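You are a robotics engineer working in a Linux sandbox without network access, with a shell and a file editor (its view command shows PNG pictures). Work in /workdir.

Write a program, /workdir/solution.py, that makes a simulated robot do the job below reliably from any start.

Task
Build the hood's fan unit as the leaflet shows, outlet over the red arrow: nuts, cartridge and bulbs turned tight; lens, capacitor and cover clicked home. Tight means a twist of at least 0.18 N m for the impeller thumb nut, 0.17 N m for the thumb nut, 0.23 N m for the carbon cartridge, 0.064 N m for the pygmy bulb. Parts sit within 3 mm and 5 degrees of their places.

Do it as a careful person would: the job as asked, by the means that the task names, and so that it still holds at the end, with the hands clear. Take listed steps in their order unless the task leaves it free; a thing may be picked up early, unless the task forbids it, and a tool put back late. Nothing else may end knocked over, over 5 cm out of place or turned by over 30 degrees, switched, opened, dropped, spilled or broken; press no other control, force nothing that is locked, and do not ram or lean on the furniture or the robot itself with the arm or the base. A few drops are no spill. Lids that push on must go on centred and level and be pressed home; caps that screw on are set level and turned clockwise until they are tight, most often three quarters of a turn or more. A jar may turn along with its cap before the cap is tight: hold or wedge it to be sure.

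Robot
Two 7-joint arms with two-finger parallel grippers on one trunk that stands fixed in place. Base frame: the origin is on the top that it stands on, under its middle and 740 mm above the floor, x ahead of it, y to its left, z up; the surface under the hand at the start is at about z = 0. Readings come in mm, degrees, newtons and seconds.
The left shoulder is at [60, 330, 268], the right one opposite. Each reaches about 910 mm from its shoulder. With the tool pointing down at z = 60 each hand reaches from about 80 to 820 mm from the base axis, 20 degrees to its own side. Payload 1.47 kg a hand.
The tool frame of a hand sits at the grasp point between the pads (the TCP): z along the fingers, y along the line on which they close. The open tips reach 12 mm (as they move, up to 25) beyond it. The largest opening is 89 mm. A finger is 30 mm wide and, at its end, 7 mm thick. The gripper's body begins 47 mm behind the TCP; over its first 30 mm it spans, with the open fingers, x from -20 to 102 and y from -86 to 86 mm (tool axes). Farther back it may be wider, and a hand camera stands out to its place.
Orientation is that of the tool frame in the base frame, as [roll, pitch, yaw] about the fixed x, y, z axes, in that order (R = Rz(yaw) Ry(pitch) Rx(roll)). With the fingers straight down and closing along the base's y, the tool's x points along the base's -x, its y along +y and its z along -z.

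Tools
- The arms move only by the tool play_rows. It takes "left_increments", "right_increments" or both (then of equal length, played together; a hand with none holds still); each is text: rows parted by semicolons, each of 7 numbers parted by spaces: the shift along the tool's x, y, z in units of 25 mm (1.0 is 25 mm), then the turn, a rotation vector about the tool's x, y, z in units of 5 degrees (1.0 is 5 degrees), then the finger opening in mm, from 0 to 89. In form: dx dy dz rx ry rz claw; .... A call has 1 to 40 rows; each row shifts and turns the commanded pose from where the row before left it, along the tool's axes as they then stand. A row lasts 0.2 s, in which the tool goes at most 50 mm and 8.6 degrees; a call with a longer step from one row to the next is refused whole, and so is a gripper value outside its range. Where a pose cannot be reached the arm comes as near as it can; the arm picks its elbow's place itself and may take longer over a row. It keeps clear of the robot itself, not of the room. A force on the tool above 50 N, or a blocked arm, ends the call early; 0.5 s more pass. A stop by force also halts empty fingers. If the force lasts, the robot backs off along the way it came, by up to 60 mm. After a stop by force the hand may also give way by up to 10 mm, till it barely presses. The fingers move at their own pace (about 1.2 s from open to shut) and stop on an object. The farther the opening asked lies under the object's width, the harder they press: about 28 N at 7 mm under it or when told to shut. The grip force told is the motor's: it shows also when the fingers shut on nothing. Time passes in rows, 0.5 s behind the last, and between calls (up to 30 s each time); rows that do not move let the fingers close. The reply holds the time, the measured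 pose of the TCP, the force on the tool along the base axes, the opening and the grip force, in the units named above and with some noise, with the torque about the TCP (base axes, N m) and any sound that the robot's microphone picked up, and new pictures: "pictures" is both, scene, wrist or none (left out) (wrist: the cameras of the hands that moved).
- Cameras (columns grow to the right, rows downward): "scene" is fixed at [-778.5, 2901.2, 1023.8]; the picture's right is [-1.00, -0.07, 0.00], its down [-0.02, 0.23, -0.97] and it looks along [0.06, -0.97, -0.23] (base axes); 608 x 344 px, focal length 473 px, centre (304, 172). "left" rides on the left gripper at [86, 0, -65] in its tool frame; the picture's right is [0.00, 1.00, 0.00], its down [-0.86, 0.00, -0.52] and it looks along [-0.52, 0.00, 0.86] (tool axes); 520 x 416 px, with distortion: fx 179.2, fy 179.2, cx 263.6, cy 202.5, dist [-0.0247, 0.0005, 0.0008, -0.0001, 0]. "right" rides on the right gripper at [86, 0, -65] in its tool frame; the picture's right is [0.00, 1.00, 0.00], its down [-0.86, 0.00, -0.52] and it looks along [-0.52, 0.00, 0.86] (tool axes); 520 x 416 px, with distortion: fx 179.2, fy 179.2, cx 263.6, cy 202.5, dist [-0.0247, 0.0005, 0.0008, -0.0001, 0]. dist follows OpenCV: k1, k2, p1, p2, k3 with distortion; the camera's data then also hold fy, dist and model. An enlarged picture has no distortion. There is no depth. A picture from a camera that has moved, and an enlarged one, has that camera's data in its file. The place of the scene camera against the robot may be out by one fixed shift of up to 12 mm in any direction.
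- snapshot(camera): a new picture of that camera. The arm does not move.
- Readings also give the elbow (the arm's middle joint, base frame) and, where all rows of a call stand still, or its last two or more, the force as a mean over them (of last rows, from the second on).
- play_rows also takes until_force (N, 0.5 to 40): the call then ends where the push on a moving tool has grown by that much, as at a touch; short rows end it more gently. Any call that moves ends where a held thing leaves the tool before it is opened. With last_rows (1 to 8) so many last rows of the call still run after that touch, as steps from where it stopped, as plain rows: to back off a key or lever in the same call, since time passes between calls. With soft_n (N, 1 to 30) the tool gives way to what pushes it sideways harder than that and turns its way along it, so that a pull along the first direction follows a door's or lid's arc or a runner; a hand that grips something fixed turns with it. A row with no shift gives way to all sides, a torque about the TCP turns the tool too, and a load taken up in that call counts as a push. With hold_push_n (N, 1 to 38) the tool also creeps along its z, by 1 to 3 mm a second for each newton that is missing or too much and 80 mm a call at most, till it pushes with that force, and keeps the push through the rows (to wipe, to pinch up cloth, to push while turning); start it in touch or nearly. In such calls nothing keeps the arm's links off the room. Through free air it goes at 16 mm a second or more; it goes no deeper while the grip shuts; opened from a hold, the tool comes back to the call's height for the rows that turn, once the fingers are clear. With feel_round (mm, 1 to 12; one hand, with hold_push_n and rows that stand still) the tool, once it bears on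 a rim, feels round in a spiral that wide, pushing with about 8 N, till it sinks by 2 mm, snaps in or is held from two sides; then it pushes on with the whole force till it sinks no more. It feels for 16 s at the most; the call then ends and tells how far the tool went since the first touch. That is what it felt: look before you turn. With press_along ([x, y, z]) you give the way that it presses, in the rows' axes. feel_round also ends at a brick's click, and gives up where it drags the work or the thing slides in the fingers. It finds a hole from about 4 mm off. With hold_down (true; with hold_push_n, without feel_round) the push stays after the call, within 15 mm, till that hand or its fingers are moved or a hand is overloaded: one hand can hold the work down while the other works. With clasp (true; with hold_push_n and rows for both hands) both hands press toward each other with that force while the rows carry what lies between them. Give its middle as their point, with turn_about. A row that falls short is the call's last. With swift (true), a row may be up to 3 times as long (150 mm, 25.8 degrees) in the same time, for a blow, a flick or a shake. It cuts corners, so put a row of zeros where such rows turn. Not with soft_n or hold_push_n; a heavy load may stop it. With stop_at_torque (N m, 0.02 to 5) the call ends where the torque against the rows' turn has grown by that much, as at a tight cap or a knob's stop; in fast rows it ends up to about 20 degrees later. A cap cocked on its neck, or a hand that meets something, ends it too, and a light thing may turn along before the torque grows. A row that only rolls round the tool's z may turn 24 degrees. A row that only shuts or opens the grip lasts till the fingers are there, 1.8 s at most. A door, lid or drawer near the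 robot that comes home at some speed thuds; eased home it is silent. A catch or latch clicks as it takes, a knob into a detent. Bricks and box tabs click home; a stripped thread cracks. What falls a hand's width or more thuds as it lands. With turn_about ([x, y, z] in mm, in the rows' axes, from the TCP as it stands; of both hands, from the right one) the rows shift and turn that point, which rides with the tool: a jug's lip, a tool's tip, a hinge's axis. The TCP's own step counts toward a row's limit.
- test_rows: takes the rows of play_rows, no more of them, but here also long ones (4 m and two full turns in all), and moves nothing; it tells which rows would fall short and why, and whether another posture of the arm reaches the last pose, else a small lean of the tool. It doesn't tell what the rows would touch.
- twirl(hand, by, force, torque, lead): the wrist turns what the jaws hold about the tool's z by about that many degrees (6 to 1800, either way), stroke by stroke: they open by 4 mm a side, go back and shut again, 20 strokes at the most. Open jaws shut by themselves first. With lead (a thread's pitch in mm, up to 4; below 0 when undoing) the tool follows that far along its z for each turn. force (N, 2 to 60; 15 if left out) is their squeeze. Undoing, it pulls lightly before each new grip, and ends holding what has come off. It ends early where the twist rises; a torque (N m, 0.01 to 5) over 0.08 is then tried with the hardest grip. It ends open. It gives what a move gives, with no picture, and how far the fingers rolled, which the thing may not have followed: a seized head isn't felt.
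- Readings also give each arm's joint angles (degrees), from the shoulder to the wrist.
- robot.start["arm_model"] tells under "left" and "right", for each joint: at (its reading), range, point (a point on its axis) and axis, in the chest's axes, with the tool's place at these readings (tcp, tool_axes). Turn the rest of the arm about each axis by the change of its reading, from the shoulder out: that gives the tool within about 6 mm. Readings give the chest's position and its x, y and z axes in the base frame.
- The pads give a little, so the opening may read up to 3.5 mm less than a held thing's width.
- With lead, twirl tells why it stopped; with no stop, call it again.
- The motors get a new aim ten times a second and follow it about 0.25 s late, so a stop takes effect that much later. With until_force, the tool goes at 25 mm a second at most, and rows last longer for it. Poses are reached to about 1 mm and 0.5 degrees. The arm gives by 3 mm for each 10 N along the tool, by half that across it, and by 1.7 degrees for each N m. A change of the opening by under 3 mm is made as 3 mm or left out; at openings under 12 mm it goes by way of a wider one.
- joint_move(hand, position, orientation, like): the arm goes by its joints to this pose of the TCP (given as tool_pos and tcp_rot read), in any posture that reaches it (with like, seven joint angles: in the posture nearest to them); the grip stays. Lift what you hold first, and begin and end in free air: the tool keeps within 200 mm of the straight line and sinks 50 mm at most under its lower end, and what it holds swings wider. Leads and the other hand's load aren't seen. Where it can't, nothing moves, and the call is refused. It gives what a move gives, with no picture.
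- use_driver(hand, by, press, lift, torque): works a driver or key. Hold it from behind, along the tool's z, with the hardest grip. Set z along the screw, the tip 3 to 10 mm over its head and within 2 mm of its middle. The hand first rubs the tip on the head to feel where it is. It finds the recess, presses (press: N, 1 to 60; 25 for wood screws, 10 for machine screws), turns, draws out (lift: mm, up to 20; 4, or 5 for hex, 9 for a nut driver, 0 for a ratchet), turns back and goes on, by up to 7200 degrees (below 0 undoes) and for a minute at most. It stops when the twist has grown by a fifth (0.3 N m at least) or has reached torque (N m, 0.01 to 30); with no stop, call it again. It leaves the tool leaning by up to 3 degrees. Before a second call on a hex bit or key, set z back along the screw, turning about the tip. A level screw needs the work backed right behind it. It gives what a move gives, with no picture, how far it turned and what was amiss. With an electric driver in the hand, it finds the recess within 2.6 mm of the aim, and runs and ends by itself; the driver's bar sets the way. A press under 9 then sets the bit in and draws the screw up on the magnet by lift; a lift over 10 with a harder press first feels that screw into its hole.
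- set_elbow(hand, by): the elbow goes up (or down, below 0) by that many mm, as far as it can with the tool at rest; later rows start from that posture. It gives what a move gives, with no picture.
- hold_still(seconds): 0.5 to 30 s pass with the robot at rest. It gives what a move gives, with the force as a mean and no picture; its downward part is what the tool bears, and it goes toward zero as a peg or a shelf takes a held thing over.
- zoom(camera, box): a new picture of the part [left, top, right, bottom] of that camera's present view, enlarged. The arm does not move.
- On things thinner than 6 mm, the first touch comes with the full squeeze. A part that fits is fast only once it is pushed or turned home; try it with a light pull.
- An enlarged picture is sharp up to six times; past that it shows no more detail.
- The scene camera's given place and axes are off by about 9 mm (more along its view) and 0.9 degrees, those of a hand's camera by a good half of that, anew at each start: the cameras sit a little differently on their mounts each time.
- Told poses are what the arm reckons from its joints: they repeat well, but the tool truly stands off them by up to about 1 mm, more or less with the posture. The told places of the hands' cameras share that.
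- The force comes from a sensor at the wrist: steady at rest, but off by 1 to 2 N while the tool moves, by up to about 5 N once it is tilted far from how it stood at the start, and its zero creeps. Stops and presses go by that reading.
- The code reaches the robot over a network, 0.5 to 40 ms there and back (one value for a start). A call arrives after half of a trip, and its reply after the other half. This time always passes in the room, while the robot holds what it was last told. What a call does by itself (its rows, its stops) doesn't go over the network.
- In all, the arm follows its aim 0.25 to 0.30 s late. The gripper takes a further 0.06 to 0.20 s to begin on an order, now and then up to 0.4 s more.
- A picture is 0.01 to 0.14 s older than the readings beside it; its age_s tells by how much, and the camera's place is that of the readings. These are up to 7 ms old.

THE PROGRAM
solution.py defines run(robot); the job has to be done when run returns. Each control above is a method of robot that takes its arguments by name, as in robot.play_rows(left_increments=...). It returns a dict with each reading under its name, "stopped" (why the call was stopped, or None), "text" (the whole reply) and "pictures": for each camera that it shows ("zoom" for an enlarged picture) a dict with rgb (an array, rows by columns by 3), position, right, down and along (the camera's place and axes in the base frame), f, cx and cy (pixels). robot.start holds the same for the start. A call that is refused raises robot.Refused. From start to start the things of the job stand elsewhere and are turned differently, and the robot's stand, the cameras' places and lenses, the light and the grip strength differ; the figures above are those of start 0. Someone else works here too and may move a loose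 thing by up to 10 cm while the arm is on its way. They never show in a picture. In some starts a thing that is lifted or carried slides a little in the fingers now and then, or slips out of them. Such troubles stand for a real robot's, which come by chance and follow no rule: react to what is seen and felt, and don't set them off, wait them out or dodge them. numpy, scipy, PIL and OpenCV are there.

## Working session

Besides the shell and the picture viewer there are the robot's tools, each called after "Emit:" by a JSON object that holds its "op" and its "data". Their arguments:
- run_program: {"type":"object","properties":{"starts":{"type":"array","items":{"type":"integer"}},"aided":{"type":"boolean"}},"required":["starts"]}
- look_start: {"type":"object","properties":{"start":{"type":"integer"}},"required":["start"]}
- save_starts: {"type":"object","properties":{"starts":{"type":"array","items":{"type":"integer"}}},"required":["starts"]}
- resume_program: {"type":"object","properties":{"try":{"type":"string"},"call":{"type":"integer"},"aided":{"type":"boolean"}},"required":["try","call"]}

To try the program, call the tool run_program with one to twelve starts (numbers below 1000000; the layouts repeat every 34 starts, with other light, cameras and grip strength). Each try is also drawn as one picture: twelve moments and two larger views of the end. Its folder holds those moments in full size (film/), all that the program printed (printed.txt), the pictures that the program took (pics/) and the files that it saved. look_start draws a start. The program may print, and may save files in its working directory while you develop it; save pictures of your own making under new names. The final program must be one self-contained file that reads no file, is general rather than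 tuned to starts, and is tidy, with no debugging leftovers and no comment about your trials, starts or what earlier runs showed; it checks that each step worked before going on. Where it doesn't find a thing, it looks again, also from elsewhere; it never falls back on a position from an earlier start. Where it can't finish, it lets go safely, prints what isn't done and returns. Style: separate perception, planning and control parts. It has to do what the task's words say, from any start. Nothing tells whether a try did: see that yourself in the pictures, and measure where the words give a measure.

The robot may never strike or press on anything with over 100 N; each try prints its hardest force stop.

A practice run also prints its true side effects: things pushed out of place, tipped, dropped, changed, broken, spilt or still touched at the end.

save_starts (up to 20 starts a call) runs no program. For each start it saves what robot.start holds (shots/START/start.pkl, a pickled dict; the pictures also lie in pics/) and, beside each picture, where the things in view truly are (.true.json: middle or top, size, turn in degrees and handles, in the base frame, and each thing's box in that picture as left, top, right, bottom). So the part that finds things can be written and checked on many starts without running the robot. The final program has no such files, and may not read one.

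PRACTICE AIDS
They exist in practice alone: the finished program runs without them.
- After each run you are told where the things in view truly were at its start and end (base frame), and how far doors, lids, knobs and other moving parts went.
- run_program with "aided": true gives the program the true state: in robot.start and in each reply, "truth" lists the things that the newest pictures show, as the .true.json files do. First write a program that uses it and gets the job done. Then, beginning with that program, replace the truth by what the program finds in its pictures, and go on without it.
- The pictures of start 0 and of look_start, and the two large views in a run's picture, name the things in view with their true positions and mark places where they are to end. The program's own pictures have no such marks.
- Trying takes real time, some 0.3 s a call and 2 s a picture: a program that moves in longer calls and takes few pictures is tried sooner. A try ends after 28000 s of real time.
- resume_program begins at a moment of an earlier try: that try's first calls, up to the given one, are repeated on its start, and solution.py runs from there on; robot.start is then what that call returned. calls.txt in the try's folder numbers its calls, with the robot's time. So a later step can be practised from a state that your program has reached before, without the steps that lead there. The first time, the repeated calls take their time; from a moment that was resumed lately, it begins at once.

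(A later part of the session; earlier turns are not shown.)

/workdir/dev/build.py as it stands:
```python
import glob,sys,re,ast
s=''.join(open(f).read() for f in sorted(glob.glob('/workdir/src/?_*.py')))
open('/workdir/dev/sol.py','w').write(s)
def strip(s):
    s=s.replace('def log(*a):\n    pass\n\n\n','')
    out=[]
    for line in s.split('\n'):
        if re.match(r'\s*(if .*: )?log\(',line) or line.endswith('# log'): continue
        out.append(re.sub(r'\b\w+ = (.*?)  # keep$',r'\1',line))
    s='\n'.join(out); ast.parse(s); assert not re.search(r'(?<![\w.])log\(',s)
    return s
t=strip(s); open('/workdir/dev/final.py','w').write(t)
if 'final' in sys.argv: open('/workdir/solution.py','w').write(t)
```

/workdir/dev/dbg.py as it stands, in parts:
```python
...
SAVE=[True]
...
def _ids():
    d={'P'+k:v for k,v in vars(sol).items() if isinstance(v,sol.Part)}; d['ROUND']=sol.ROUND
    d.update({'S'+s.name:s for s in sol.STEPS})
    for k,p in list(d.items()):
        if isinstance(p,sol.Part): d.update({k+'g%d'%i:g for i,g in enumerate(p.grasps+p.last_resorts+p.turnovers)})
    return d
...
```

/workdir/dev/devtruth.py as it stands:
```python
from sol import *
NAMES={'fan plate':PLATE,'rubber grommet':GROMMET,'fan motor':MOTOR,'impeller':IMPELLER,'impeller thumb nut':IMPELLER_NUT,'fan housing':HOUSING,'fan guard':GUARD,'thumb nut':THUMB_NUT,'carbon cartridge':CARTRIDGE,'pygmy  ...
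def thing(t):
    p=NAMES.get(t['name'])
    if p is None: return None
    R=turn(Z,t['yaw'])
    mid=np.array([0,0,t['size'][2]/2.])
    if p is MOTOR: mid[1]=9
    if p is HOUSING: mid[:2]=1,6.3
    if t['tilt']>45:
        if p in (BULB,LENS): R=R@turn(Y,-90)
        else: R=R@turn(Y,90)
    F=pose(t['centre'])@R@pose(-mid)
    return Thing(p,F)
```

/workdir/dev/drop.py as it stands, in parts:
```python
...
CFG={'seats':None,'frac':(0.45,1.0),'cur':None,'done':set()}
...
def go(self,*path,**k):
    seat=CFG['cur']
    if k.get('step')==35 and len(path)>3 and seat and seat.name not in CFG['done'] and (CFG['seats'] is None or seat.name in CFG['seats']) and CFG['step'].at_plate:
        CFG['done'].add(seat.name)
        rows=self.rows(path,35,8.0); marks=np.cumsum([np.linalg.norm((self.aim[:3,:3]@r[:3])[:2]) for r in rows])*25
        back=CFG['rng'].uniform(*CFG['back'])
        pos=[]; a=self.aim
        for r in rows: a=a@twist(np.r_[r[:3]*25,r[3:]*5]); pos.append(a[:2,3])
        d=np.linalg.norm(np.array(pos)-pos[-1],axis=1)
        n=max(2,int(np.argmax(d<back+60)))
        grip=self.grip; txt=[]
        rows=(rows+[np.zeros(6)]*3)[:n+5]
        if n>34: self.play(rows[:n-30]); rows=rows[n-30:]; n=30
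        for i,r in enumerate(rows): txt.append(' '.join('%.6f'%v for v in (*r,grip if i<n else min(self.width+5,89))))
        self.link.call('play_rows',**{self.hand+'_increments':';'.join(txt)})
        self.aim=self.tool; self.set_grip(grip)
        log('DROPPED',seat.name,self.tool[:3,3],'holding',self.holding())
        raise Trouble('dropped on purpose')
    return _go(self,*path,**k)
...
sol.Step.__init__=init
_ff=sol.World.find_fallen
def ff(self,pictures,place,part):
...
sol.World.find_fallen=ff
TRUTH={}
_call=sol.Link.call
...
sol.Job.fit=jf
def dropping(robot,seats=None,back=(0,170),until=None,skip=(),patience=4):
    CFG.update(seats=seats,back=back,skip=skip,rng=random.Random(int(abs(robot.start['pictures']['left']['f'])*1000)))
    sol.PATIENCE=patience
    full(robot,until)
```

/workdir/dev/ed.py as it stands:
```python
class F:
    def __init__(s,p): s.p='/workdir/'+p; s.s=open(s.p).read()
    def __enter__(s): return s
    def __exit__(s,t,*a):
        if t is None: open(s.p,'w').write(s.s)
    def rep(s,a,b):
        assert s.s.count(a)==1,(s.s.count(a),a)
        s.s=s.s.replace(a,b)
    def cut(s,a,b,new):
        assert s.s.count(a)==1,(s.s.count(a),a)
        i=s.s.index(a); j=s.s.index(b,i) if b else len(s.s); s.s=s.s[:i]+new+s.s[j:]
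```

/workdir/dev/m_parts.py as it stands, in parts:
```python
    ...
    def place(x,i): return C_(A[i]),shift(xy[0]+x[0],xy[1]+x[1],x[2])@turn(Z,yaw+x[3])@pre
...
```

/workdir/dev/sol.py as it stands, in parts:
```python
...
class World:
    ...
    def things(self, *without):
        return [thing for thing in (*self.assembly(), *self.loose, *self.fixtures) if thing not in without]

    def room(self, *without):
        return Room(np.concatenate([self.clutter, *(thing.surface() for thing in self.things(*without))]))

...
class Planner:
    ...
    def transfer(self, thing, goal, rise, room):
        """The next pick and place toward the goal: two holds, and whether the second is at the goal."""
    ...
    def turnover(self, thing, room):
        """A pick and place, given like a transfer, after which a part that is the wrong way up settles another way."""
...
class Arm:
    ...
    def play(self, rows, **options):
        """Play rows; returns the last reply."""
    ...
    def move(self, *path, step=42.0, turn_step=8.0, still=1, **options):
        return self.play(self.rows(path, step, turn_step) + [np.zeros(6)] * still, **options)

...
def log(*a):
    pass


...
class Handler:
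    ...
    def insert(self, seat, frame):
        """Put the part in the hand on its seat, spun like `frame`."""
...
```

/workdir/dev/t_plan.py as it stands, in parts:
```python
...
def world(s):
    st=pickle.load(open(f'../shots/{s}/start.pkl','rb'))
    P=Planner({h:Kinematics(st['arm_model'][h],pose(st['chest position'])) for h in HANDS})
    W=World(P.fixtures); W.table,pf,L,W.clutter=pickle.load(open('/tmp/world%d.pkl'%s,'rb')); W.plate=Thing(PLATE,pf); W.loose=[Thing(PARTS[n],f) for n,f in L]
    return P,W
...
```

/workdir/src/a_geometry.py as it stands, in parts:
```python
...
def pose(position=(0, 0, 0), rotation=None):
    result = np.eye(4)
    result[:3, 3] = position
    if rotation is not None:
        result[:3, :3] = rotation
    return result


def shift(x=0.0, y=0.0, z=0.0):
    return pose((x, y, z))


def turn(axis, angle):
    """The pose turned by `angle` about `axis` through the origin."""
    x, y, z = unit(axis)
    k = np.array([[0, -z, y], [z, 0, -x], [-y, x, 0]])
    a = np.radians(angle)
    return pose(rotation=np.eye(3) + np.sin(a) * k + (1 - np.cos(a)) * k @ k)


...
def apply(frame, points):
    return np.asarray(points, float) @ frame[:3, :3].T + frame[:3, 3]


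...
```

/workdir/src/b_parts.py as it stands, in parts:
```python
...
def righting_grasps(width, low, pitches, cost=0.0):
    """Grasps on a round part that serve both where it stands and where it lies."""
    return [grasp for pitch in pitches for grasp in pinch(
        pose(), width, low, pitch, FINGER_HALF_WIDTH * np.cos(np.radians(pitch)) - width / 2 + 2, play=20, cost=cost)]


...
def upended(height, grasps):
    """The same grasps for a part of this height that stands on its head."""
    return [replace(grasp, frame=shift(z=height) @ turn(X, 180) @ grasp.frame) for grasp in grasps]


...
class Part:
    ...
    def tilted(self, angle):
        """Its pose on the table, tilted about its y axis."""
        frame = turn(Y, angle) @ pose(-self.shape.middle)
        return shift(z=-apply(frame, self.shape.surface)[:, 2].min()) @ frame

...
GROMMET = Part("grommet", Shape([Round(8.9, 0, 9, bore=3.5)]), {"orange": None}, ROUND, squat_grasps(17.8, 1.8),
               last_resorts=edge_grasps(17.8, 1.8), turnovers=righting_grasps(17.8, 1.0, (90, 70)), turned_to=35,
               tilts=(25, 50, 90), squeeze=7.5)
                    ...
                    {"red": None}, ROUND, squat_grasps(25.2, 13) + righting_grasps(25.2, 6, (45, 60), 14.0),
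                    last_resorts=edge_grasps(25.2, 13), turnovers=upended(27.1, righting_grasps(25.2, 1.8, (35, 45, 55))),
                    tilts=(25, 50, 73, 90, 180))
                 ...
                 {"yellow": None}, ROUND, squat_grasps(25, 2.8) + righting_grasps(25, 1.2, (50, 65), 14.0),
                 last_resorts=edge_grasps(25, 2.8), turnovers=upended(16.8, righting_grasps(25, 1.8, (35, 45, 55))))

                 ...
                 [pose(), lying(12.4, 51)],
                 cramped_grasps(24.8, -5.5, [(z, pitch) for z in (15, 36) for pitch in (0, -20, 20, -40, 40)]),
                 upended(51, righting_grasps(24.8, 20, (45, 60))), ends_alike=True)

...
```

```bash
cd /workdir/dev; cat > t_turn.py <<'E'
from t_plan import *
import random
for s in map(int,sys.argv[1:]):
    P,W=world(s)
    for seat,tilts in ((STEPS[0],(90,)),(STEPS[5],(180,73)),(STEPS[8],(180,90)),(STEPS[14],(180,))):
        part=seat.part; goal=W.plate.frame@seat.frame
        for tilt in tilts:
            th=[t for t in W.loose if t.part is part][0]; f0=th.frame; res=[]
            for k in range(4):
                t0=time.time()
                th.frame=pose([*f0[:2,3],0])@turn(Z,random.uniform(0,360))@part.tilted(tilt); room=W.room(th)
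                r=P.transfer(th,goal,seat.entry+15,room); kind='T'
                if not r: r=P.turnover(th,room); kind='O'
                if r:
                    a,b,fin=r; low=apply(b.frame,part.shape.surface)[:,2].min()
                    res.append('%s g%d %.0f,%.0f %s lift%.0f %.0fs'%(kind,(part.grasps+part.last_resorts+part.turnovers).index(a.grasp),a.cost,b.cost,fin,low*(not fin),time.time()-t0))
                else: res.append('NONE')
            th.frame=f0
            print(s,part.name,tilt,' | '.join(res),flush=True)
E
ls /tmp/world*.pkl | wc -l; timeout 550 python t_turn.py 0 5 9
```

```text
34
0 grommet 90 O g17 1,0 False lift0 6s | O g17 0,0 False lift0 5s | O g17 1,0 False lift0 6s | O g17 0,0 False lift0 5s
0 impeller nut 180 O g19 0,0 False lift0 5s | O g19 0,0 False lift0 4s | O g19 0,0 False lift0 5s | O g19 0,0 False lift0 4s
0 impeller nut 73 T g17 2,1 False lift0 10s | T g17 2,1 False lift0 9s | T g17 2,1 False lift0 10s | T g17 17,1 False lift0 10s
0 thumb nut 180 O g22 0,0 False lift0 4s | O g22 0,0 False lift0 4s | O g22 0,0 False lift0 4s | O g22 0,0 False lift0 4s
0 thumb nut 90 T g10 17,14 True lift0 8s | T g10 16,14 True lift0 8s | O g22 0,0 False lift0 4s | T g10 14,14 True lift0 9s
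0 capacitor 180 T g15 2,1 False lift0 11s | T g15 2,1 False lift0 10s | T g15 2,1 False lift0 11s | T g15 2,1 False lift0 11s
5 grommet 90 O g14 5,1 False lift0 5s | O g16 1,0 False lift0 5s | O g14 0,1 False lift0 5s | O g17 1,0 False lift0 5s
5 impeller nut 180 O g19 0,0 False lift0 5s | O g19 0,0 False lift0 6s | O g19 0,0 False lift0 6s | O g19 0,0 False lift0 6s
5 impeller nut 73 T g11 16,14 True lift0 6s | T g17 3,1 False lift0 9s | T g11 16,14 True lift0 6s | T g10 16,14 True lift0 6s
5 thumb nut 180 O g19 0,1 False lift0 5s | O g19 0,1 False lift0 5s | O g19 0,1 False lift0 5s | O g19 0,1 False lift0 5s
5 thumb nut 90 O g22 2,0 False lift0 4s | T g10 15,14 True lift0 8s | O g23 2,0 False lift0 4s | T g9 18,14 True lift0 7s
5 capacitor 180 T g15 2,2 False lift0 9s | T g15 2,2 False lift0 9s | T g15 2,1 False lift0 9s | T g15 2,1 False lift0 9s
9 grommet 90 O g17 0,0 False lift0 5s | O g17 0,0 False lift0 4s | O g14 0,0 False lift0 4s | O g14 0,0 False lift0 4s
9 impeller nut 180 O g19 0,0 False lift0 5s | O g19 0,0 False lift0 5s | O g19 0,0 False lift0 5s | O g19 0,0 False lift0 5s
9 impeller nut 73 T g10 18,14 True lift0 6s | T g17 7,1 False lift0 8s | T g11 14,14 True lift0 6s | T g11 17,14 True lift0 6s
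9 thumb nut 180 O g19 1,0 False lift0 4s | O g22 1,0 False lift0 4s | O g19 0,1 False lift0 4s | O g19 0,1 False lift0 4s
9 thumb nut 90 T g17 3,1 False lift0 8s | NONE | NONE | O g22 0,0 False lift0 4s
9 capacitor 180 T g15 3,2 False lift0 8s | T g15 3,2 False lift0 8s | T g15 3,2 False lift0 8s | T g15 3,2 False lift0 8s
```

```bash
cd /workdir; cat > /tmp/e2.py <<'E'
import sys; sys.path.insert(0,'/workdir/dev')
from ed import F
with F('src/b_parts.py') as f:
    f.rep('''for pitch in (0, -20, 20, -40, 40)]),
                 upended(51, righting_grasps(24.8, 20, (45, 60))), ends_alike=True)''','''for pitch in (0, -20, 20, -40, 40)]),
                 ends_alike=True)''')
    f.rep("(25.2, 1.8, (35, 45, 55))","(25.2, 1.8, (35, 55, 90))")
    f.rep("(25, 1.8, (35, 45, 55))","(25, 1.8, (35, 55, 90))")
with F('dev/drop.py') as f:
    f.cut("_ff=sol.World.find_fallen","TRUTH={}",'''_ff=sol.World.leads
def ff(self,pictures,part,place,reach):
    name=[k for k,v in NAMES.items() if v is part][0]
    tr=sorted([t for t in TRUTH.values() if t['name']==name and not any(math.dist(t['centre'],o.middle)<5 for o in self.things())],key=lambda t:math.dist(t['centre'][:2],place[:2]))[:1]
    log('TRUTH',[(t['centre'],t['yaw'],t['tilt'],t['foot_top_z']) for t in tr],'hand',place)
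    ids={id(v):k for k,v in dbg._ids().items()}
    class P(pickle.Pickler):
        def persistent_id(self,o): return ids.get(id(o))
    CFG['P']=P; CFG['tr']=tr
    if reach<200: P(open('fall_%d.pkl'%CALLS[0],'wb')).dump((self,pictures,place,part,tr))
    t0=time.process_time(); S=SAVE[0]; SAVE[0]=False
    r=_ff(self,pictures,part,place,reach); SAVE[0]=S
    TRUTH.clear()
    log('search took',time.process_time()-t0)
    return r
sol.World.leads=ff
_ex=sol.World.examine
def ex(self,pictures,lead):
    CFG['P'](open('exam_%d.pkl'%CALLS[0],'wb')).dump((self,pictures,lead,CFG['tr']))
    S=SAVE[0]; SAVE[0]=False
    r=_ex(self,pictures,lead); SAVE[0]=S
    return r
sol.World.examine=ex
''')
    f.rep('''        for i,r in enumerate(rows): txt''','''        if seat.part in CFG['tumble'] and CFG['rng'].random()<CFG['share']:
            self.play(rows[:n]); self.move(shift(z=15)@self.aim@turn(Y,CFG['rng'].uniform(55,70)))
            rows,n=[np.zeros(6)]*5,1
        for i,r in enumerate(rows): txt''')
    f.rep("patience=4):\n    CFG.update(","patience=6,tumble=(),share=0.5):\n    CFG.update(tumble=tumble,share=share,")
E
python /tmp/e2.py && python dev/build.py; cat > solution.py <<'E'
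import sys
sys.path.insert(0,'/workdir/dev')
from drop import *
def run(robot):
    dropping(robot,back=(0,220),until='housing',tumble=(GROMMET,),share=0.45)
E
```

```text
(no output)
```

Emit:
{"op": "run_program", "data": {"starts": [9,14,15,16], "aided": true}}

```text
start 9: the program ran to its end; ended at 2904 s after 1746 calls; force stops 0; side effects: none; picture: runs/039_start9/film.png
truly, at the start (base frame, mm): fan plate middle [344.0, -110.0, 60.0], turned -90.0 degrees; rubber grommet middle [159.0, -19.0, 5.0], turned 99.0 degrees; rubber grommet middle [166.0, -154.0, 5.0], turned -11.0 degrees; fan motor middle [261.0, 126.0, 30.0], turned -117.0 degrees; impeller middle [235.0, 355.0, 18.0], turned -3.0 degrees; fan housing middle [469.0, 198.0, 45.0], turned -89.0 degrees; fan guard middle [282.0, -389.0, 11.0], turned -86.0 degrees; impeller thumb nut middle [158.0, 180.0, 14.0], turned -9.0 degrees; thumb nut middle [257.0, -611.0, 9.0], turned -130.0 degrees; carbon cartridge middle [467.0, -346.0, 20.0], turned -89.0 degrees; pygmy bulb middle [463.0, 381.0, 13.0], turned -25.0 degrees; pygmy bulb middle [620.0, 136.0, 13.0], turned -6.0 degrees; lamp lens middle [503.0, -476.0, 25.0], turned -95.0 degrees; capacitor middle [512.0, -243.0, 12.0], turned 7.0 degrees; terminal cover middle [520.0, -179.0, 11.0], turned -28.0 degrees; leaflet middle [673.0, -130.0, 133.0], turned -90.0 degrees
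truly, at the end (base frame, mm): fan plate middle [344.0, -110.0, 60.0], turned -90.0 degrees; rubber grommet middle [354.0, -34.0, 17.0], turned 137.0 degrees; rubber grommet middle [407.0, -65.0, 17.0], turned 49.0 degrees; fan motor middle [128.0, 87.0, 27.0], turned -47.0 degrees; impeller middle [368.0, -62.0, 50.0], turned -161.0 degrees; fan housing middle [469.0, 198.0, 45.0], turned -89.0 degrees; fan guard middle [282.0, -389.0, 11.0], turned -86.0 degrees; impeller thumb nut middle [374.0, -65.0, 54.0], turned 67.0 degrees; thumb nut middle [257.0, -611.0, 9.0], turned -130.0 degrees; carbon cartridge middle [467.0, -346.0, 20.0], turned -89.0 degrees; pygmy bulb middle [463.0, 381.0, 13.0], turned -25.0 degrees; pygmy bulb middle [620.0, 136.0, 13.0], turned -6.0 degrees; lamp lens middle [503.0, -476.0, 25.0], turned -95.0 degrees; capacitor middle [512.0, -243.0, 12.0], turned 7.0 degrees; terminal cover middle [520.0, -179.0, 11.0], turned -28.0 degrees; bulb holder middle [521.0, -20.0, 10.0], turned -90.0 degrees
153, 5), (0.39, [375.0, -66.0, 63.0], 159, 5), (0.36, [373.0, -63.0, 77.0], 180, 0), (0.35, [373.0, -64.0, 77.0], 180, 0), (0.35, [373.0, -67.0, 75.0], 73, 0)]
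[1654 2800] confirm bulb holder [ 0.4  -2.79] 0.9 1036 0.066
[1654 2800] confirm capacitor [-1.46 -1.72] 0.766 363 0.069
[1654 2800] confirm cover [-0.46 -0.53] 0.758 653 0.07
[1654 2800] confirm impeller [ 0.06 -1.66] 0.431 821 0.005
[1654 2800] confirm impeller nut [-0.19 -1.27] 0.661 295 0.024
[1654 2800] sighted []
[1654 2800] sighted []
[1654 2800] sighted []
impeller nut: there is no way to take the impeller nut
[1657 2811] no glide True
[1657 2811] REFUSED joint_move was refused: it found no way there; nothing moved
[1666 2826] no glide True
[1679 2834] TRUTH [([374.0, -65.0, 54.0], 67.0, 0, [40.0, 68.0])] hand [372.11 -64.    68.86]
[1679 2834] leads [(0.39, [374.0, -63.0, 77.0], 180, 24)]
[1679 2834] search took 7.792
[1688 2852] examined 3 [(0.4, [375.0, -65.0, 77.0], 180, 0), (0.34, [376.0, -65.0, 63.0], 159, 5), (0.32, [375.0, -63.0, 63.0], 117, 5), (0.28, [375.0, -63.0, 76.0], 90, 0), (0.28, [381.0, -70.0, 77.0], 0, 0)]
[1688 2852] confirm bulb holder [-0.27  2.81] 0.891 952 0.031
[1688 2852] confirm capacitor [-0.13  2.06] 0.782 262 0.033
[1688 2852] confirm cover [0.64 0.35] 0.877 560 0.076
[1688 2852] confirm impeller [1.53 2.37] 0.376 833 0.0
[1688 2852] confirm impeller nut [-1.48  1.9 ] 0.515 363 0.021
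[1688 2852] sighted []
[1688 2852] sighted []
[1688 2852] sighted []
impeller nut: there is no way to take the impeller nut
[1695 2867] no glide True
[1703 2881] no glide True
[1710 2886] TRUTH [([374.0, -65.0, 54.0], 67.0, 0, [40.0, 68.0])] hand [373.91 -63.51  77.35]
[1710 2886] leads [(0.43, [375.0, -64.0, 77.0], 180, 24)]
[1710 2886] search took 8.738
[1719 2904] examined 3 [(0.47, [375.0, -65.0, 65.0], 151, 5), (0.39, [376.0, -65.0, 77.0], 180, 0), (0.33, [377.0, -65.0, 77.0], 0, 0), (0.31, [379.0, -65.0, 78.0], 50, 0), (0.3, [377.0, -64.0, 65.0], 115, 5)]
[1719 2904] confirm bulb holder [-0.55 -0.2 ] 0.924 1041 0.057
[1719 2904] confirm capacitor [ 1.15 -0.67] 0.87 385 0.009
[1719 2904] confirm cover [-1.   -0.16] 0.875 631 0.019
[1719 2904] confirm impeller [0.9  0.14] 0.412 857 0.0
[1719 2904] confirm impeller nut [-0.65  1.3 ] 0.561 212 0.019
[1719 2904] sighted []
[1719 2904] sighted []
[1719 2904] sighted []
impeller nut: there is no way to take the impeller nut
[1719 2904] SKIPPED impeller nut the impeller nut couldn't be fitted
[1719 2904] END real 3711 cpu 756 mem 443

start 14: the program ran to its end; ended at 1184 s after 888 calls; force stops 0; side effects: none; picture: runs/039_start14/film.png
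truly, at the start (base frame, mm): fan plate middle [300.0, 329.0, 60.0], turned -91.0 degrees; rubber grommet middle [255.0, 561.0, 5.0], turned -77.0 degrees; rubber grommet middle [271.0, 647.0, 5.0], turned 93.0 degrees; rubber grommet middle [320.0, 555.0, 5.0], turned -34.0 degrees; fan motor middle [171.0, 826.0, 30.0], turned 63.0 degrees; impeller middle [20.0, 480.0, 18.0], turned 21.0 degrees; fan housing middle [542.0, 721.0, 45.0], turned 48.0 degrees; fan guard middle [176.0, 34.0, 11.0], turned 166.0 degrees; impeller thumb nut middle [70.0, 698.0, 14.0], turned -110.0 degrees; thumb nut middle [131.0, -135.0, 9.0], turned 171.0 degrees; thumb nut middle [367.0, -16.0, 9.0], turned -4.0 degrees; carbon cartridge middle [422.0, 96.0, 20.0], turned -87.0 degrees; pygmy bulb middle [478.0, 428.0, 33.0], turned -91.0 degrees; pygmy bulb middle [477.0, 372.0, 33.0], turned -91.0 degrees; lamp lens middle [525.0, -49.0, 25.0], turned -89.0 degrees; capacitor middle [486.0, 218.0, 12.0], turned 115.0 degrees
truly, at the end (base frame, mm): fan plate middle [300.0, 329.0, 60.0], turned -91.0 degrees; rubber grommet middle [365.0, 373.0, 17.0], turned -63.0 degrees; rubber grommet middle [311.0, 405.0, 17.0], turned 133.0 degrees; rubber grommet middle [310.0, 342.0, 17.0], turned -96.0 degrees; fan motor middle [324.0, 366.0, 51.0], turned 148.0 degrees; impeller middle [329.0, 373.0, 78.0], turned -71.0 degrees; fan housing middle [542.0, 721.0, 45.0], turned 48.0 degrees; fan guard middle [176.0, 34.0, 11.0], turned 166.0 degrees; impeller thumb nut middle [329.0, 373.0, 82.0], turned -132.0 degrees; thumb nut middle [131.0, -135.0, 9.0], turned 171.0 degrees; thumb nut middle [367.0, -16.0, 9.0], turned -4.0 degrees; carbon cartridge middle [422.0, 96.0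, 20.0], turned -87.0 degrees; pygmy bulb middle [477.0, 372.0, 33.0], turned -91.0 degrees; lamp lens middle [525.0, -49.0, 25.0], turned -89.0 degrees; capacitor middle [486.0, 218.0, 12.0], turned 115.0 degrees; terminal cover middle [584.0, 54.0, 11.0], turned -85.0 degrees
eller nut [ 0.16 -0.71] 0.953 86 0.026
[792 1037] gripped [-0.36  0.8   0.22] 25.5 25.2 22.3 [ 0.  -0.2 -0.4]
[793 1037] confirm impeller nut [0. 0.] 0.0 0 None
[797 1045] in hand [0.56 0.11 0.67] [-0.17  0.06  0.08] 0.953 64
[801 1051] set down -1.422
[804 1054] == impeller nut left 0 0.0 3.121 True
[807 1065] no glide True
[811 1072] confirm impeller nut [2.42 1.46] 0.849 106 0.024
[814 1076] confirm impeller nut [-0.05  0.06] 0.912 113 0.032
[816 1080] gripped [0.23 0.07 0.32] 25.5 25.2 23.1 [ 0.2 -0.9  0.4]
[817 1080] confirm impeller nut [0.21 0.42] 0.955 88 0.026
[821 1086] in hand [-0.01 -0.44 -0.78] [ 0.48 -0.71  0.  ] 0.865 89
[822 1086] plate [ 0.36 -0.64 -0.01] [-0.   -0.   -0.21] 0.951 1071
[824 1089] pushed 3 [ 0.17 -0.36 12.6 ] [-0.2 -0.8  0.3]
[825 1092] STOPPED stopped in row 3 (left hand): it sank and bears again, or is held from two sides; the commanded pose is now the measured one
[826 1093] pushed 8 [-0.73  0.34  5.2 ] [ 0.3 -0.7  1.1]
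[826 1093] sweep left -150.0 150.0 2.485
[827 1095] turned 65.098 False 0.0 [ 0.9 -1.9  0.1]
[829 1096] measured 0.966 117
[832 1102] stroke [-0.09  0.08  5.22] 25.8 -0.01
[833 1106] turned 300.261 False 0.0 [-1.9 -2.2  1.1]
[835 1107] measured 0.941 118
[838 1113] stroke [0.14 0.51 4.96] 25.8 -0.01
[839 1116] turned 300.361 False 0.0 [-2.3 -1.8  2.2]
[841 1117] measured 0.958 118
[844 1123] stroke [0.25 0.66 3.65] 25.5 -0.01
[845 1127] turned 300.46 False 0.0 [-1.5 -1.5  3.6]
[847 1128] measured 0.958 118
[850 1134] stroke [0.34 0.93 3.06] 25.8 -0.01
[851 1137] turned 300.461 False 0.0 [-0.9 -3.9  1.1]
[853 1138] measured 0.916 119
[856 1144] stroke [0.59 0.83 1.83] 25.8 -0.01
[857 1147] turned 300.061 False 0.0 [-0.5 -1.9  0.7]
[859 1148] measured 0.95 119
[862 1154] stroke [0.55 0.97 1.02] 25.5 -0.01
[863 1157] turned 299.96 False 0.0 [-2.4 -2.6  2.1]
[865 1159] measured 0.971 103
[868 1164] stroke [0.51 1.21 0.56] 25.5 -0.01
[869 1168] turned 294.76 True 0.0 [ 0.1 -1.1  0.2]
[871 1169] measured 0.969 97
[874 1175] stroke [ 0.58  1.23 -0.56] 25.5 -0.01
[875 1176] turned 4.761 True 0.06 [-0.4 -1.7 -0.1]
[876 1177] turned 4.661 True 0.1 [-0.6 -3.2  0. ]
[877 1178] turned 4.661 True 0.17 [-1.1 -5.1  0.6]
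[878 1179] turned 4.561 True 0.19 [-3.  -3.9  1.7]
[879 1180] turned 4.261 True 0.25 [-1.3 -5.9  0.9]
[880 1182] turned 4.261 True 0.25 [-0.7 -3.1  0.1]
[884 1184] on guide 0 [-0.08  0.21 -0.7 ] 0.892 93
[884 1184] fitted impeller nut True True [-0.08  0.21 -0.7 ]
[884 1184] END real 1563 cpu 274 mem 363

start 15: the program ran to its end; ended at 1275 s after 823 calls; force stops 0; side effects: none; picture: runs/039_start15/film.png
truly, at the start (base frame, mm): fan plate middle [344.0, -210.0, 60.0], turned -90.0 degrees; rubber grommet middle [219.0, -12.0, 5.0], turned -144.0 degrees; rubber grommet middle [210.0, 294.0, 5.0], turned 177.0 degrees; fan motor middle [326.0, 19.0, 30.0], turned -94.0 degrees; impeller middle [296.0, 158.0, 18.0], turned -88.0 degrees; fan housing middle [487.0, 177.0, 45.0], turned 11.0 degrees; fan guard middle [201.0, -510.0, 11.0], turned -17.0 degrees; impeller thumb nut middle [135.0, -60.0, 14.0], turned 101.0 degrees; thumb nut middle [240.0, -669.0, 9.0], turned 128.0 degrees; thumb nut middle [595.0, -527.0, 9.0], turned 175.0 degrees; carbon cartridge middle [440.0, -472.0, 20.0], turned 51.0 degrees; pygmy bulb middle [509.0, 8.0, 13.0], turned 166.0 degrees; pygmy bulb middle [515.0, -128.0, 33.0], turned -88.0 degrees; lamp lens middle [469.0, -595.0, 38.0], turned -90.0 degrees; capacitor middle [518.0, -349.0, 12.0], turned 52.0 degrees; terminal cover middle [512.0, -241.0, 11.0], turned 89.0 degrees
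truly, at the end (base frame, mm): fan plate middle [344.0, -210.0, 60.0], turned -90.0 degrees; rubber grommet middle [409.0, -165.0, 17.0], turned -53.0 degrees; rubber grommet middle [353.0, -196.0, 17.0], turned 164.0 degrees; fan motor middle [368.0, -157.0, 51.0], turned 29.0 degrees; impeller middle [372.0, -164.0, 78.0], turned -114.0 degrees; fan housing middle [487.0, 177.0, 45.0], turned 11.0 degrees; fan guard middle [201.0, -510.0, 11.0], turned -17.0 degrees; impeller thumb nut middle [372.0, -165.0, 82.0], turned 77.0 degrees; thumb nut middle [595.0, -527.0, 9.0], turned 175.0 degrees; carbon cartridge middle [440.0, -472.0, 20.0], turned 51.0 degrees; pygmy bulb middle [509.0, 8.0, 13.0], turned 166.0 degrees; pygmy bulb middle [515.0, -128.0, 33.0], turned -88.0 degrees; lamp lens middle [469.0, -595.0, 38.0], turned -90.0 degrees; capacitor middle [518.0, -349.0, 12.0], turned 52.0 degrees; terminal cover middle [512.0, -241.0, 11.0], turned 89.0 degrees; bulb holder middle [514.0, -100.0, 10.0], turned -88.0 degrees
er nut [-0.4   1.06] 0.859 64 0.028
[720 1132] in hand [ 0.32 -0.04 -0.3 ] [ 0.03  0.45 -0.1 ] 0.81 63
[723 1137] set down -4.201
[726 1140] == impeller nut right 0 0.0 2.533 True
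[729 1153] no glide True
[733 1160] confirm impeller nut [ 0.68 -1.66] 0.858 106 0.0
[737 1166] confirm impeller nut [ 0.25 -0.35] 0.895 114 0.0
[739 1170] gripped [-0.33  0.51 -0.28] 26.0 25.2 26.5 [0.4 0.8 0.4]
[740 1170] confirm impeller nut [0.  0.1] 0.909 88 0.009
[744 1178] in hand [0.18 0.4  0.07] [-0.98  0.02 -0.01] 0.761 88
[745 1178] plate [ 0.59  0.2  -0.22] [-0.   -0.    0.02] 0.954 1493
[748 1182] pushed 3 [ 0.29  0.3  12.02] [-0.2  0.   0.6]
[749 1184] STOPPED stopped in row 3 (right hand): it sank and bears again, or is held from two sides; the commanded pose is now the measured one
[750 1186] pushed 8 [-0.91 -0.    4.72] [0.5 0.9 1.1]
[750 1186] sweep right -150.0 150.0 1.937
[751 1188] turned 137.5 False 0.0 [ 2.8  0.2 -0.4]
[753 1189] measured 0.942 120
[756 1195] stroke [-0.26 -0.11  5.11] 26.0 -0.01
[757 1198] turned 300.115 False 0.0 [-0.9  0.9  3.6]
[759 1199] measured 0.966 119
[762 1205] stroke [-0.02 -0.01  4.39] 25.6 0.0
[763 1208] turned 300.015 False 0.0 [0.  2.7 1.8]
[765 1209] measured 0.95 119
[768 1215] stroke [ 0.33 -0.01  3.34] 26.0 -0.01
[769 1218] turned 299.915 False 0.0 [-0.1  2.9  2. ]
[771 1220] measured 0.958 119
[774 1225] stroke [0.31 0.08 2.54] 26.0 -0.01
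[775 1228] turned 300.215 False 0.0 [-1.1  0.2  2.9]
[777 1230] measured 0.95 119
[780 1235] stroke [0.38 0.17 1.61] 25.6 -0.01
[781 1239] turned 299.715 False 0.0 [-0.2  0.9  0.4]
[783 1240] measured 0.95 119
[786 1246] stroke [0.67 0.12 0.79] 25.6 -0.01
[787 1250] turned 299.915 False 0.0 [-0.2  3.4  0.4]
[789 1251] measured 0.91 100
[792 1256] stroke [ 0.69 -0.13 -0.17] 25.6 0.0
[793 1260] turned 218.715 True 0.0 [-0.6  0.   0.5]
[794 1261] turned 4.9 True 0.06 [0.1 0.7 0.2]
[795 1262] turned 4.7 True 0.08 [0.1 1.1 0.2]
[796 1263] turned 4.5 True 0.18 [0.3 0.4 0.3]
[797 1264] turned 4.5 True 0.15 [-0.9  1.4  0.4]
[798 1265] turned 4.5 True 0.18 [0.3 0.4 0.2]
[799 1266] turned 4.2 True 0.21 [0.1 1.  0.3]
[800 1268] turned 4.5 True 0.24 [0.5 1.  0.3]
[801 1269] turned 4.4 True 0.22 [0.5 0.7 0.2]
[802 1270] turned 4.5 True 0.22 [1.8 2.4 0.2]
[803 1271] turned 4.5 True 0.18 [1.5 3.3 0.3]
[804 1272] turned 4.5 True 0.27 [ 1.6  2.5 -0.1]
[808 1275] on guide 0 [ 0.13  0.25 -1.24] 0.926 94
[808 1275] fitted impeller nut True True [ 0.13  0.25 -1.24]
[808 1275] END real 1606 cpu 263 mem 356

start 16: the program ran to its end; ended at 1620 s after 1047 calls; force stops 0; side effects: none; picture: runs/039_start16/film.png
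truly, at the start (base frame, mm): fan plate middle [344.0, -10.0, 60.0], turned -90.0 degrees; rubber grommet middle [336.0, 261.0, 5.0], turned -156.0 degrees; rubber grommet middle [274.0, 233.0, 5.0], turned -170.0 degrees; fan motor middle [119.0, 104.0, 30.0], turned 158.0 degrees; impeller middle [235.0, 472.0, 18.0], turned -174.0 degrees; fan housing middle [484.0, 450.0, 45.0], turned 74.0 degrees; fan guard middle [249.0, -288.0, 11.0], turned -20.0 degrees; impeller thumb nut middle [172.0, 217.0, 14.0], turned 71.0 degrees; thumb nut middle [309.0, -429.0, 9.0], turned -105.0 degrees; thumb nut middle [181.0, -14.0, 9.0], turned 68.0 degrees; carbon cartridge middle [484.0, -255.0, 20.0], turned -90.0 degrees; pygmy bulb middle [453.0, 209.0, 13.0], turned -164.0 degrees; pygmy bulb middle [645.0, 225.0, 13.0], turned -135.0 degrees; lamp lens middle [488.0, -450.0, 25.0], turned -149.0 degrees; capacitor middle [503.0, -153.0, 12.0], turned 151.0 degrees; terminal cover middle [511.0, -17.0, 11.0], turned -81.0 degrees
truly, at the end (base frame, mm): fan plate middle [344.0, -10.0, 60.0], turned -90.0 degrees; rubber grommet middle [409.0, 35.0, 17.0], turned -136.0 degrees; rubber grommet middle [354.0, 3.0, 17.0], turned 25.0 degrees; fan motor middle [381.0, 35.0, 51.0], turned -91.0 degrees; impeller middle [371.0, 35.0, 78.0], turned -76.0 degrees; fan housing middle [484.0, 450.0, 45.0], turned 74.0 degrees; fan guard middle [249.0, -288.0, 11.0], turned -20.0 degrees; impeller thumb nut middle [372.0, 35.0, 82.0], turned 26.0 degrees; thumb nut middle [309.0, -429.0, 9.0], turned -105.0 degrees; thumb nut middle [181.0, -14.0, 9.0], turned 68.0 degrees; carbon cartridge middle [484.0, -255.0, 20.0], turned -90.0 degrees; pygmy bulb middle [453.0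, 209.0, 13.0], turned -164.0 degrees; pygmy bulb middle [645.0, 225.0, 13.0], turned -135.0 degrees; lamp lens middle [488.0, -450.0, 25.0], turned -149.0 degrees; capacitor middle [503.0, -153.0, 12.0], turned 151.0 degrees; terminal cover middle [511.0, -17.0, 11.0], turned -81.0 degrees
tor [ 3.53 -1.39] 0.96 379 0.011
[951 1493] confirm cover [6.71 6.7 ] 0.986 580 0.015
[951 1493] confirm bulb [ 1.14 -0.11] 0.918 330 0.129
[951 1493] confirm thumb nut [ 6.48 -5.06] 0.981 314 0.098
[951 1493] confirm impeller nut [ 0.95 -0.99] 0.968 252 0.125
[951 1493] sighted []
[951 1493] sighted []
[951 1493] sighted []
[951 1493] == impeller nut right 0 0.0 2.484 True
[954 1506] no glide True
[958 1514] confirm impeller nut [0.85 0.7 ] 0.903 93 0.081
[960 1518] confirm impeller nut [ 0.05 -0.19] 0.817 93 0.081
[962 1522] gripped [0.49 0.58 0.52] 26.1 25.2 27.3 [2.  0.3 0.1]
[963 1522] confirm impeller nut [0.5  0.54] 0.881 67 0.018
[967 1526] in hand [ 0.4   0.31 -0.51] [-0.45 -0.38 -0.  ] 0.931 87
[968 1526] plate [-0.35  3.74 -0.71] [-0.    0.    1.59] 0.921 1512
[970 1530] pushed 3 [ 0.27 -0.23  5.71] [ 1.6 -0.3  0.7]
[970 1530] sweep right -150.0 150.0 1.944
[971 1532] turned 234.8 False 0.0 [ 2.7  2.5 -1.2]
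[973 1534] measured 0.974 116
[976 1539] stroke [ 0.29 -0.33  5.35] 26.1 0.0
[977 1542] turned 300.031 False 0.0 [1.7 2.2 0.3]
[979 1544] measured 0.949 118
[982 1550] stroke [ 0.34 -0.06  4.83] 25.7 0.01
[983 1553] turned 299.831 False 0.0 [ 1.  -0.3  0.4]
[985 1554] measured 0.974 117
[988 1561] stroke [0.49 0.06 3.83] 25.7 0.0
[989 1564] turned 299.731 False 0.0 [1.1 0.7 0.4]
[991 1565] measured 0.957 117
[994 1571] stroke [0.25 0.18 2.63] 26.1 0.01
[995 1574] turned 300.031 False 0.0 [1.7 0.6 0.5]
[997 1575] measured 0.966 118
[1000 1581] stroke [0.45 0.24 2.11] 25.7 0.01
[1001 1584] turned 299.831 False 0.0 [ 1.6 -0.1  0.5]
[1003 1586] measured 0.966 116
[1006 1592] stroke [0.35 0.34 1.36] 25.7 0.0
[1007 1595] turned 300.031 False 0.0 [1.3 0.  0.5]
[1009 1596] measured 0.949 99
[1012 1602] stroke [0.28 0.24 0.32] 26.1 0.0
[1013 1604] turned 128.931 True 0.0 [2.  0.7 1. ]
[1014 1605] turned 4.7 True 0.08 [1.7 0.1 0.9]
[1015 1606] turned 4.5 True 0.14 [ 2.  -0.2  0.2]
[1016 1608] turned 4.4 True 0.18 [1.8 0.  0.3]
[1017 1609] turned 4.4 True 0.21 [2.  0.  0.4]
[1018 1610] turned 4.3 True 0.21 [3.1 1.  0.3]
[1019 1611] turned 4.4 True 0.22 [4.2 1.1 0.4]
[1020 1612] turned 4.4 True 0.23 [2.2 0.1 0.7]
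[1021 1613] turned 4.2 True 0.25 [2.5 0.1 0.6]
[1022 1614] turned 4.4 True 0.22 [1.9 0.  0.9]
[1023 1616] turned 4.5 True 0.01 [1.6 0.1 0.4]
[1024 1618] turned 4.2 True 0.33 [ 2.6 -0.4  0.6]
[1028 1620] on guide 0 [-0.15 -0.06 -0.43] 0.883 94
[1028 1620] fitted impeller nut True True [-0.15 -0.06 -0.43]
[1028 1620] END real 2059 cpu 328 mem 483
```

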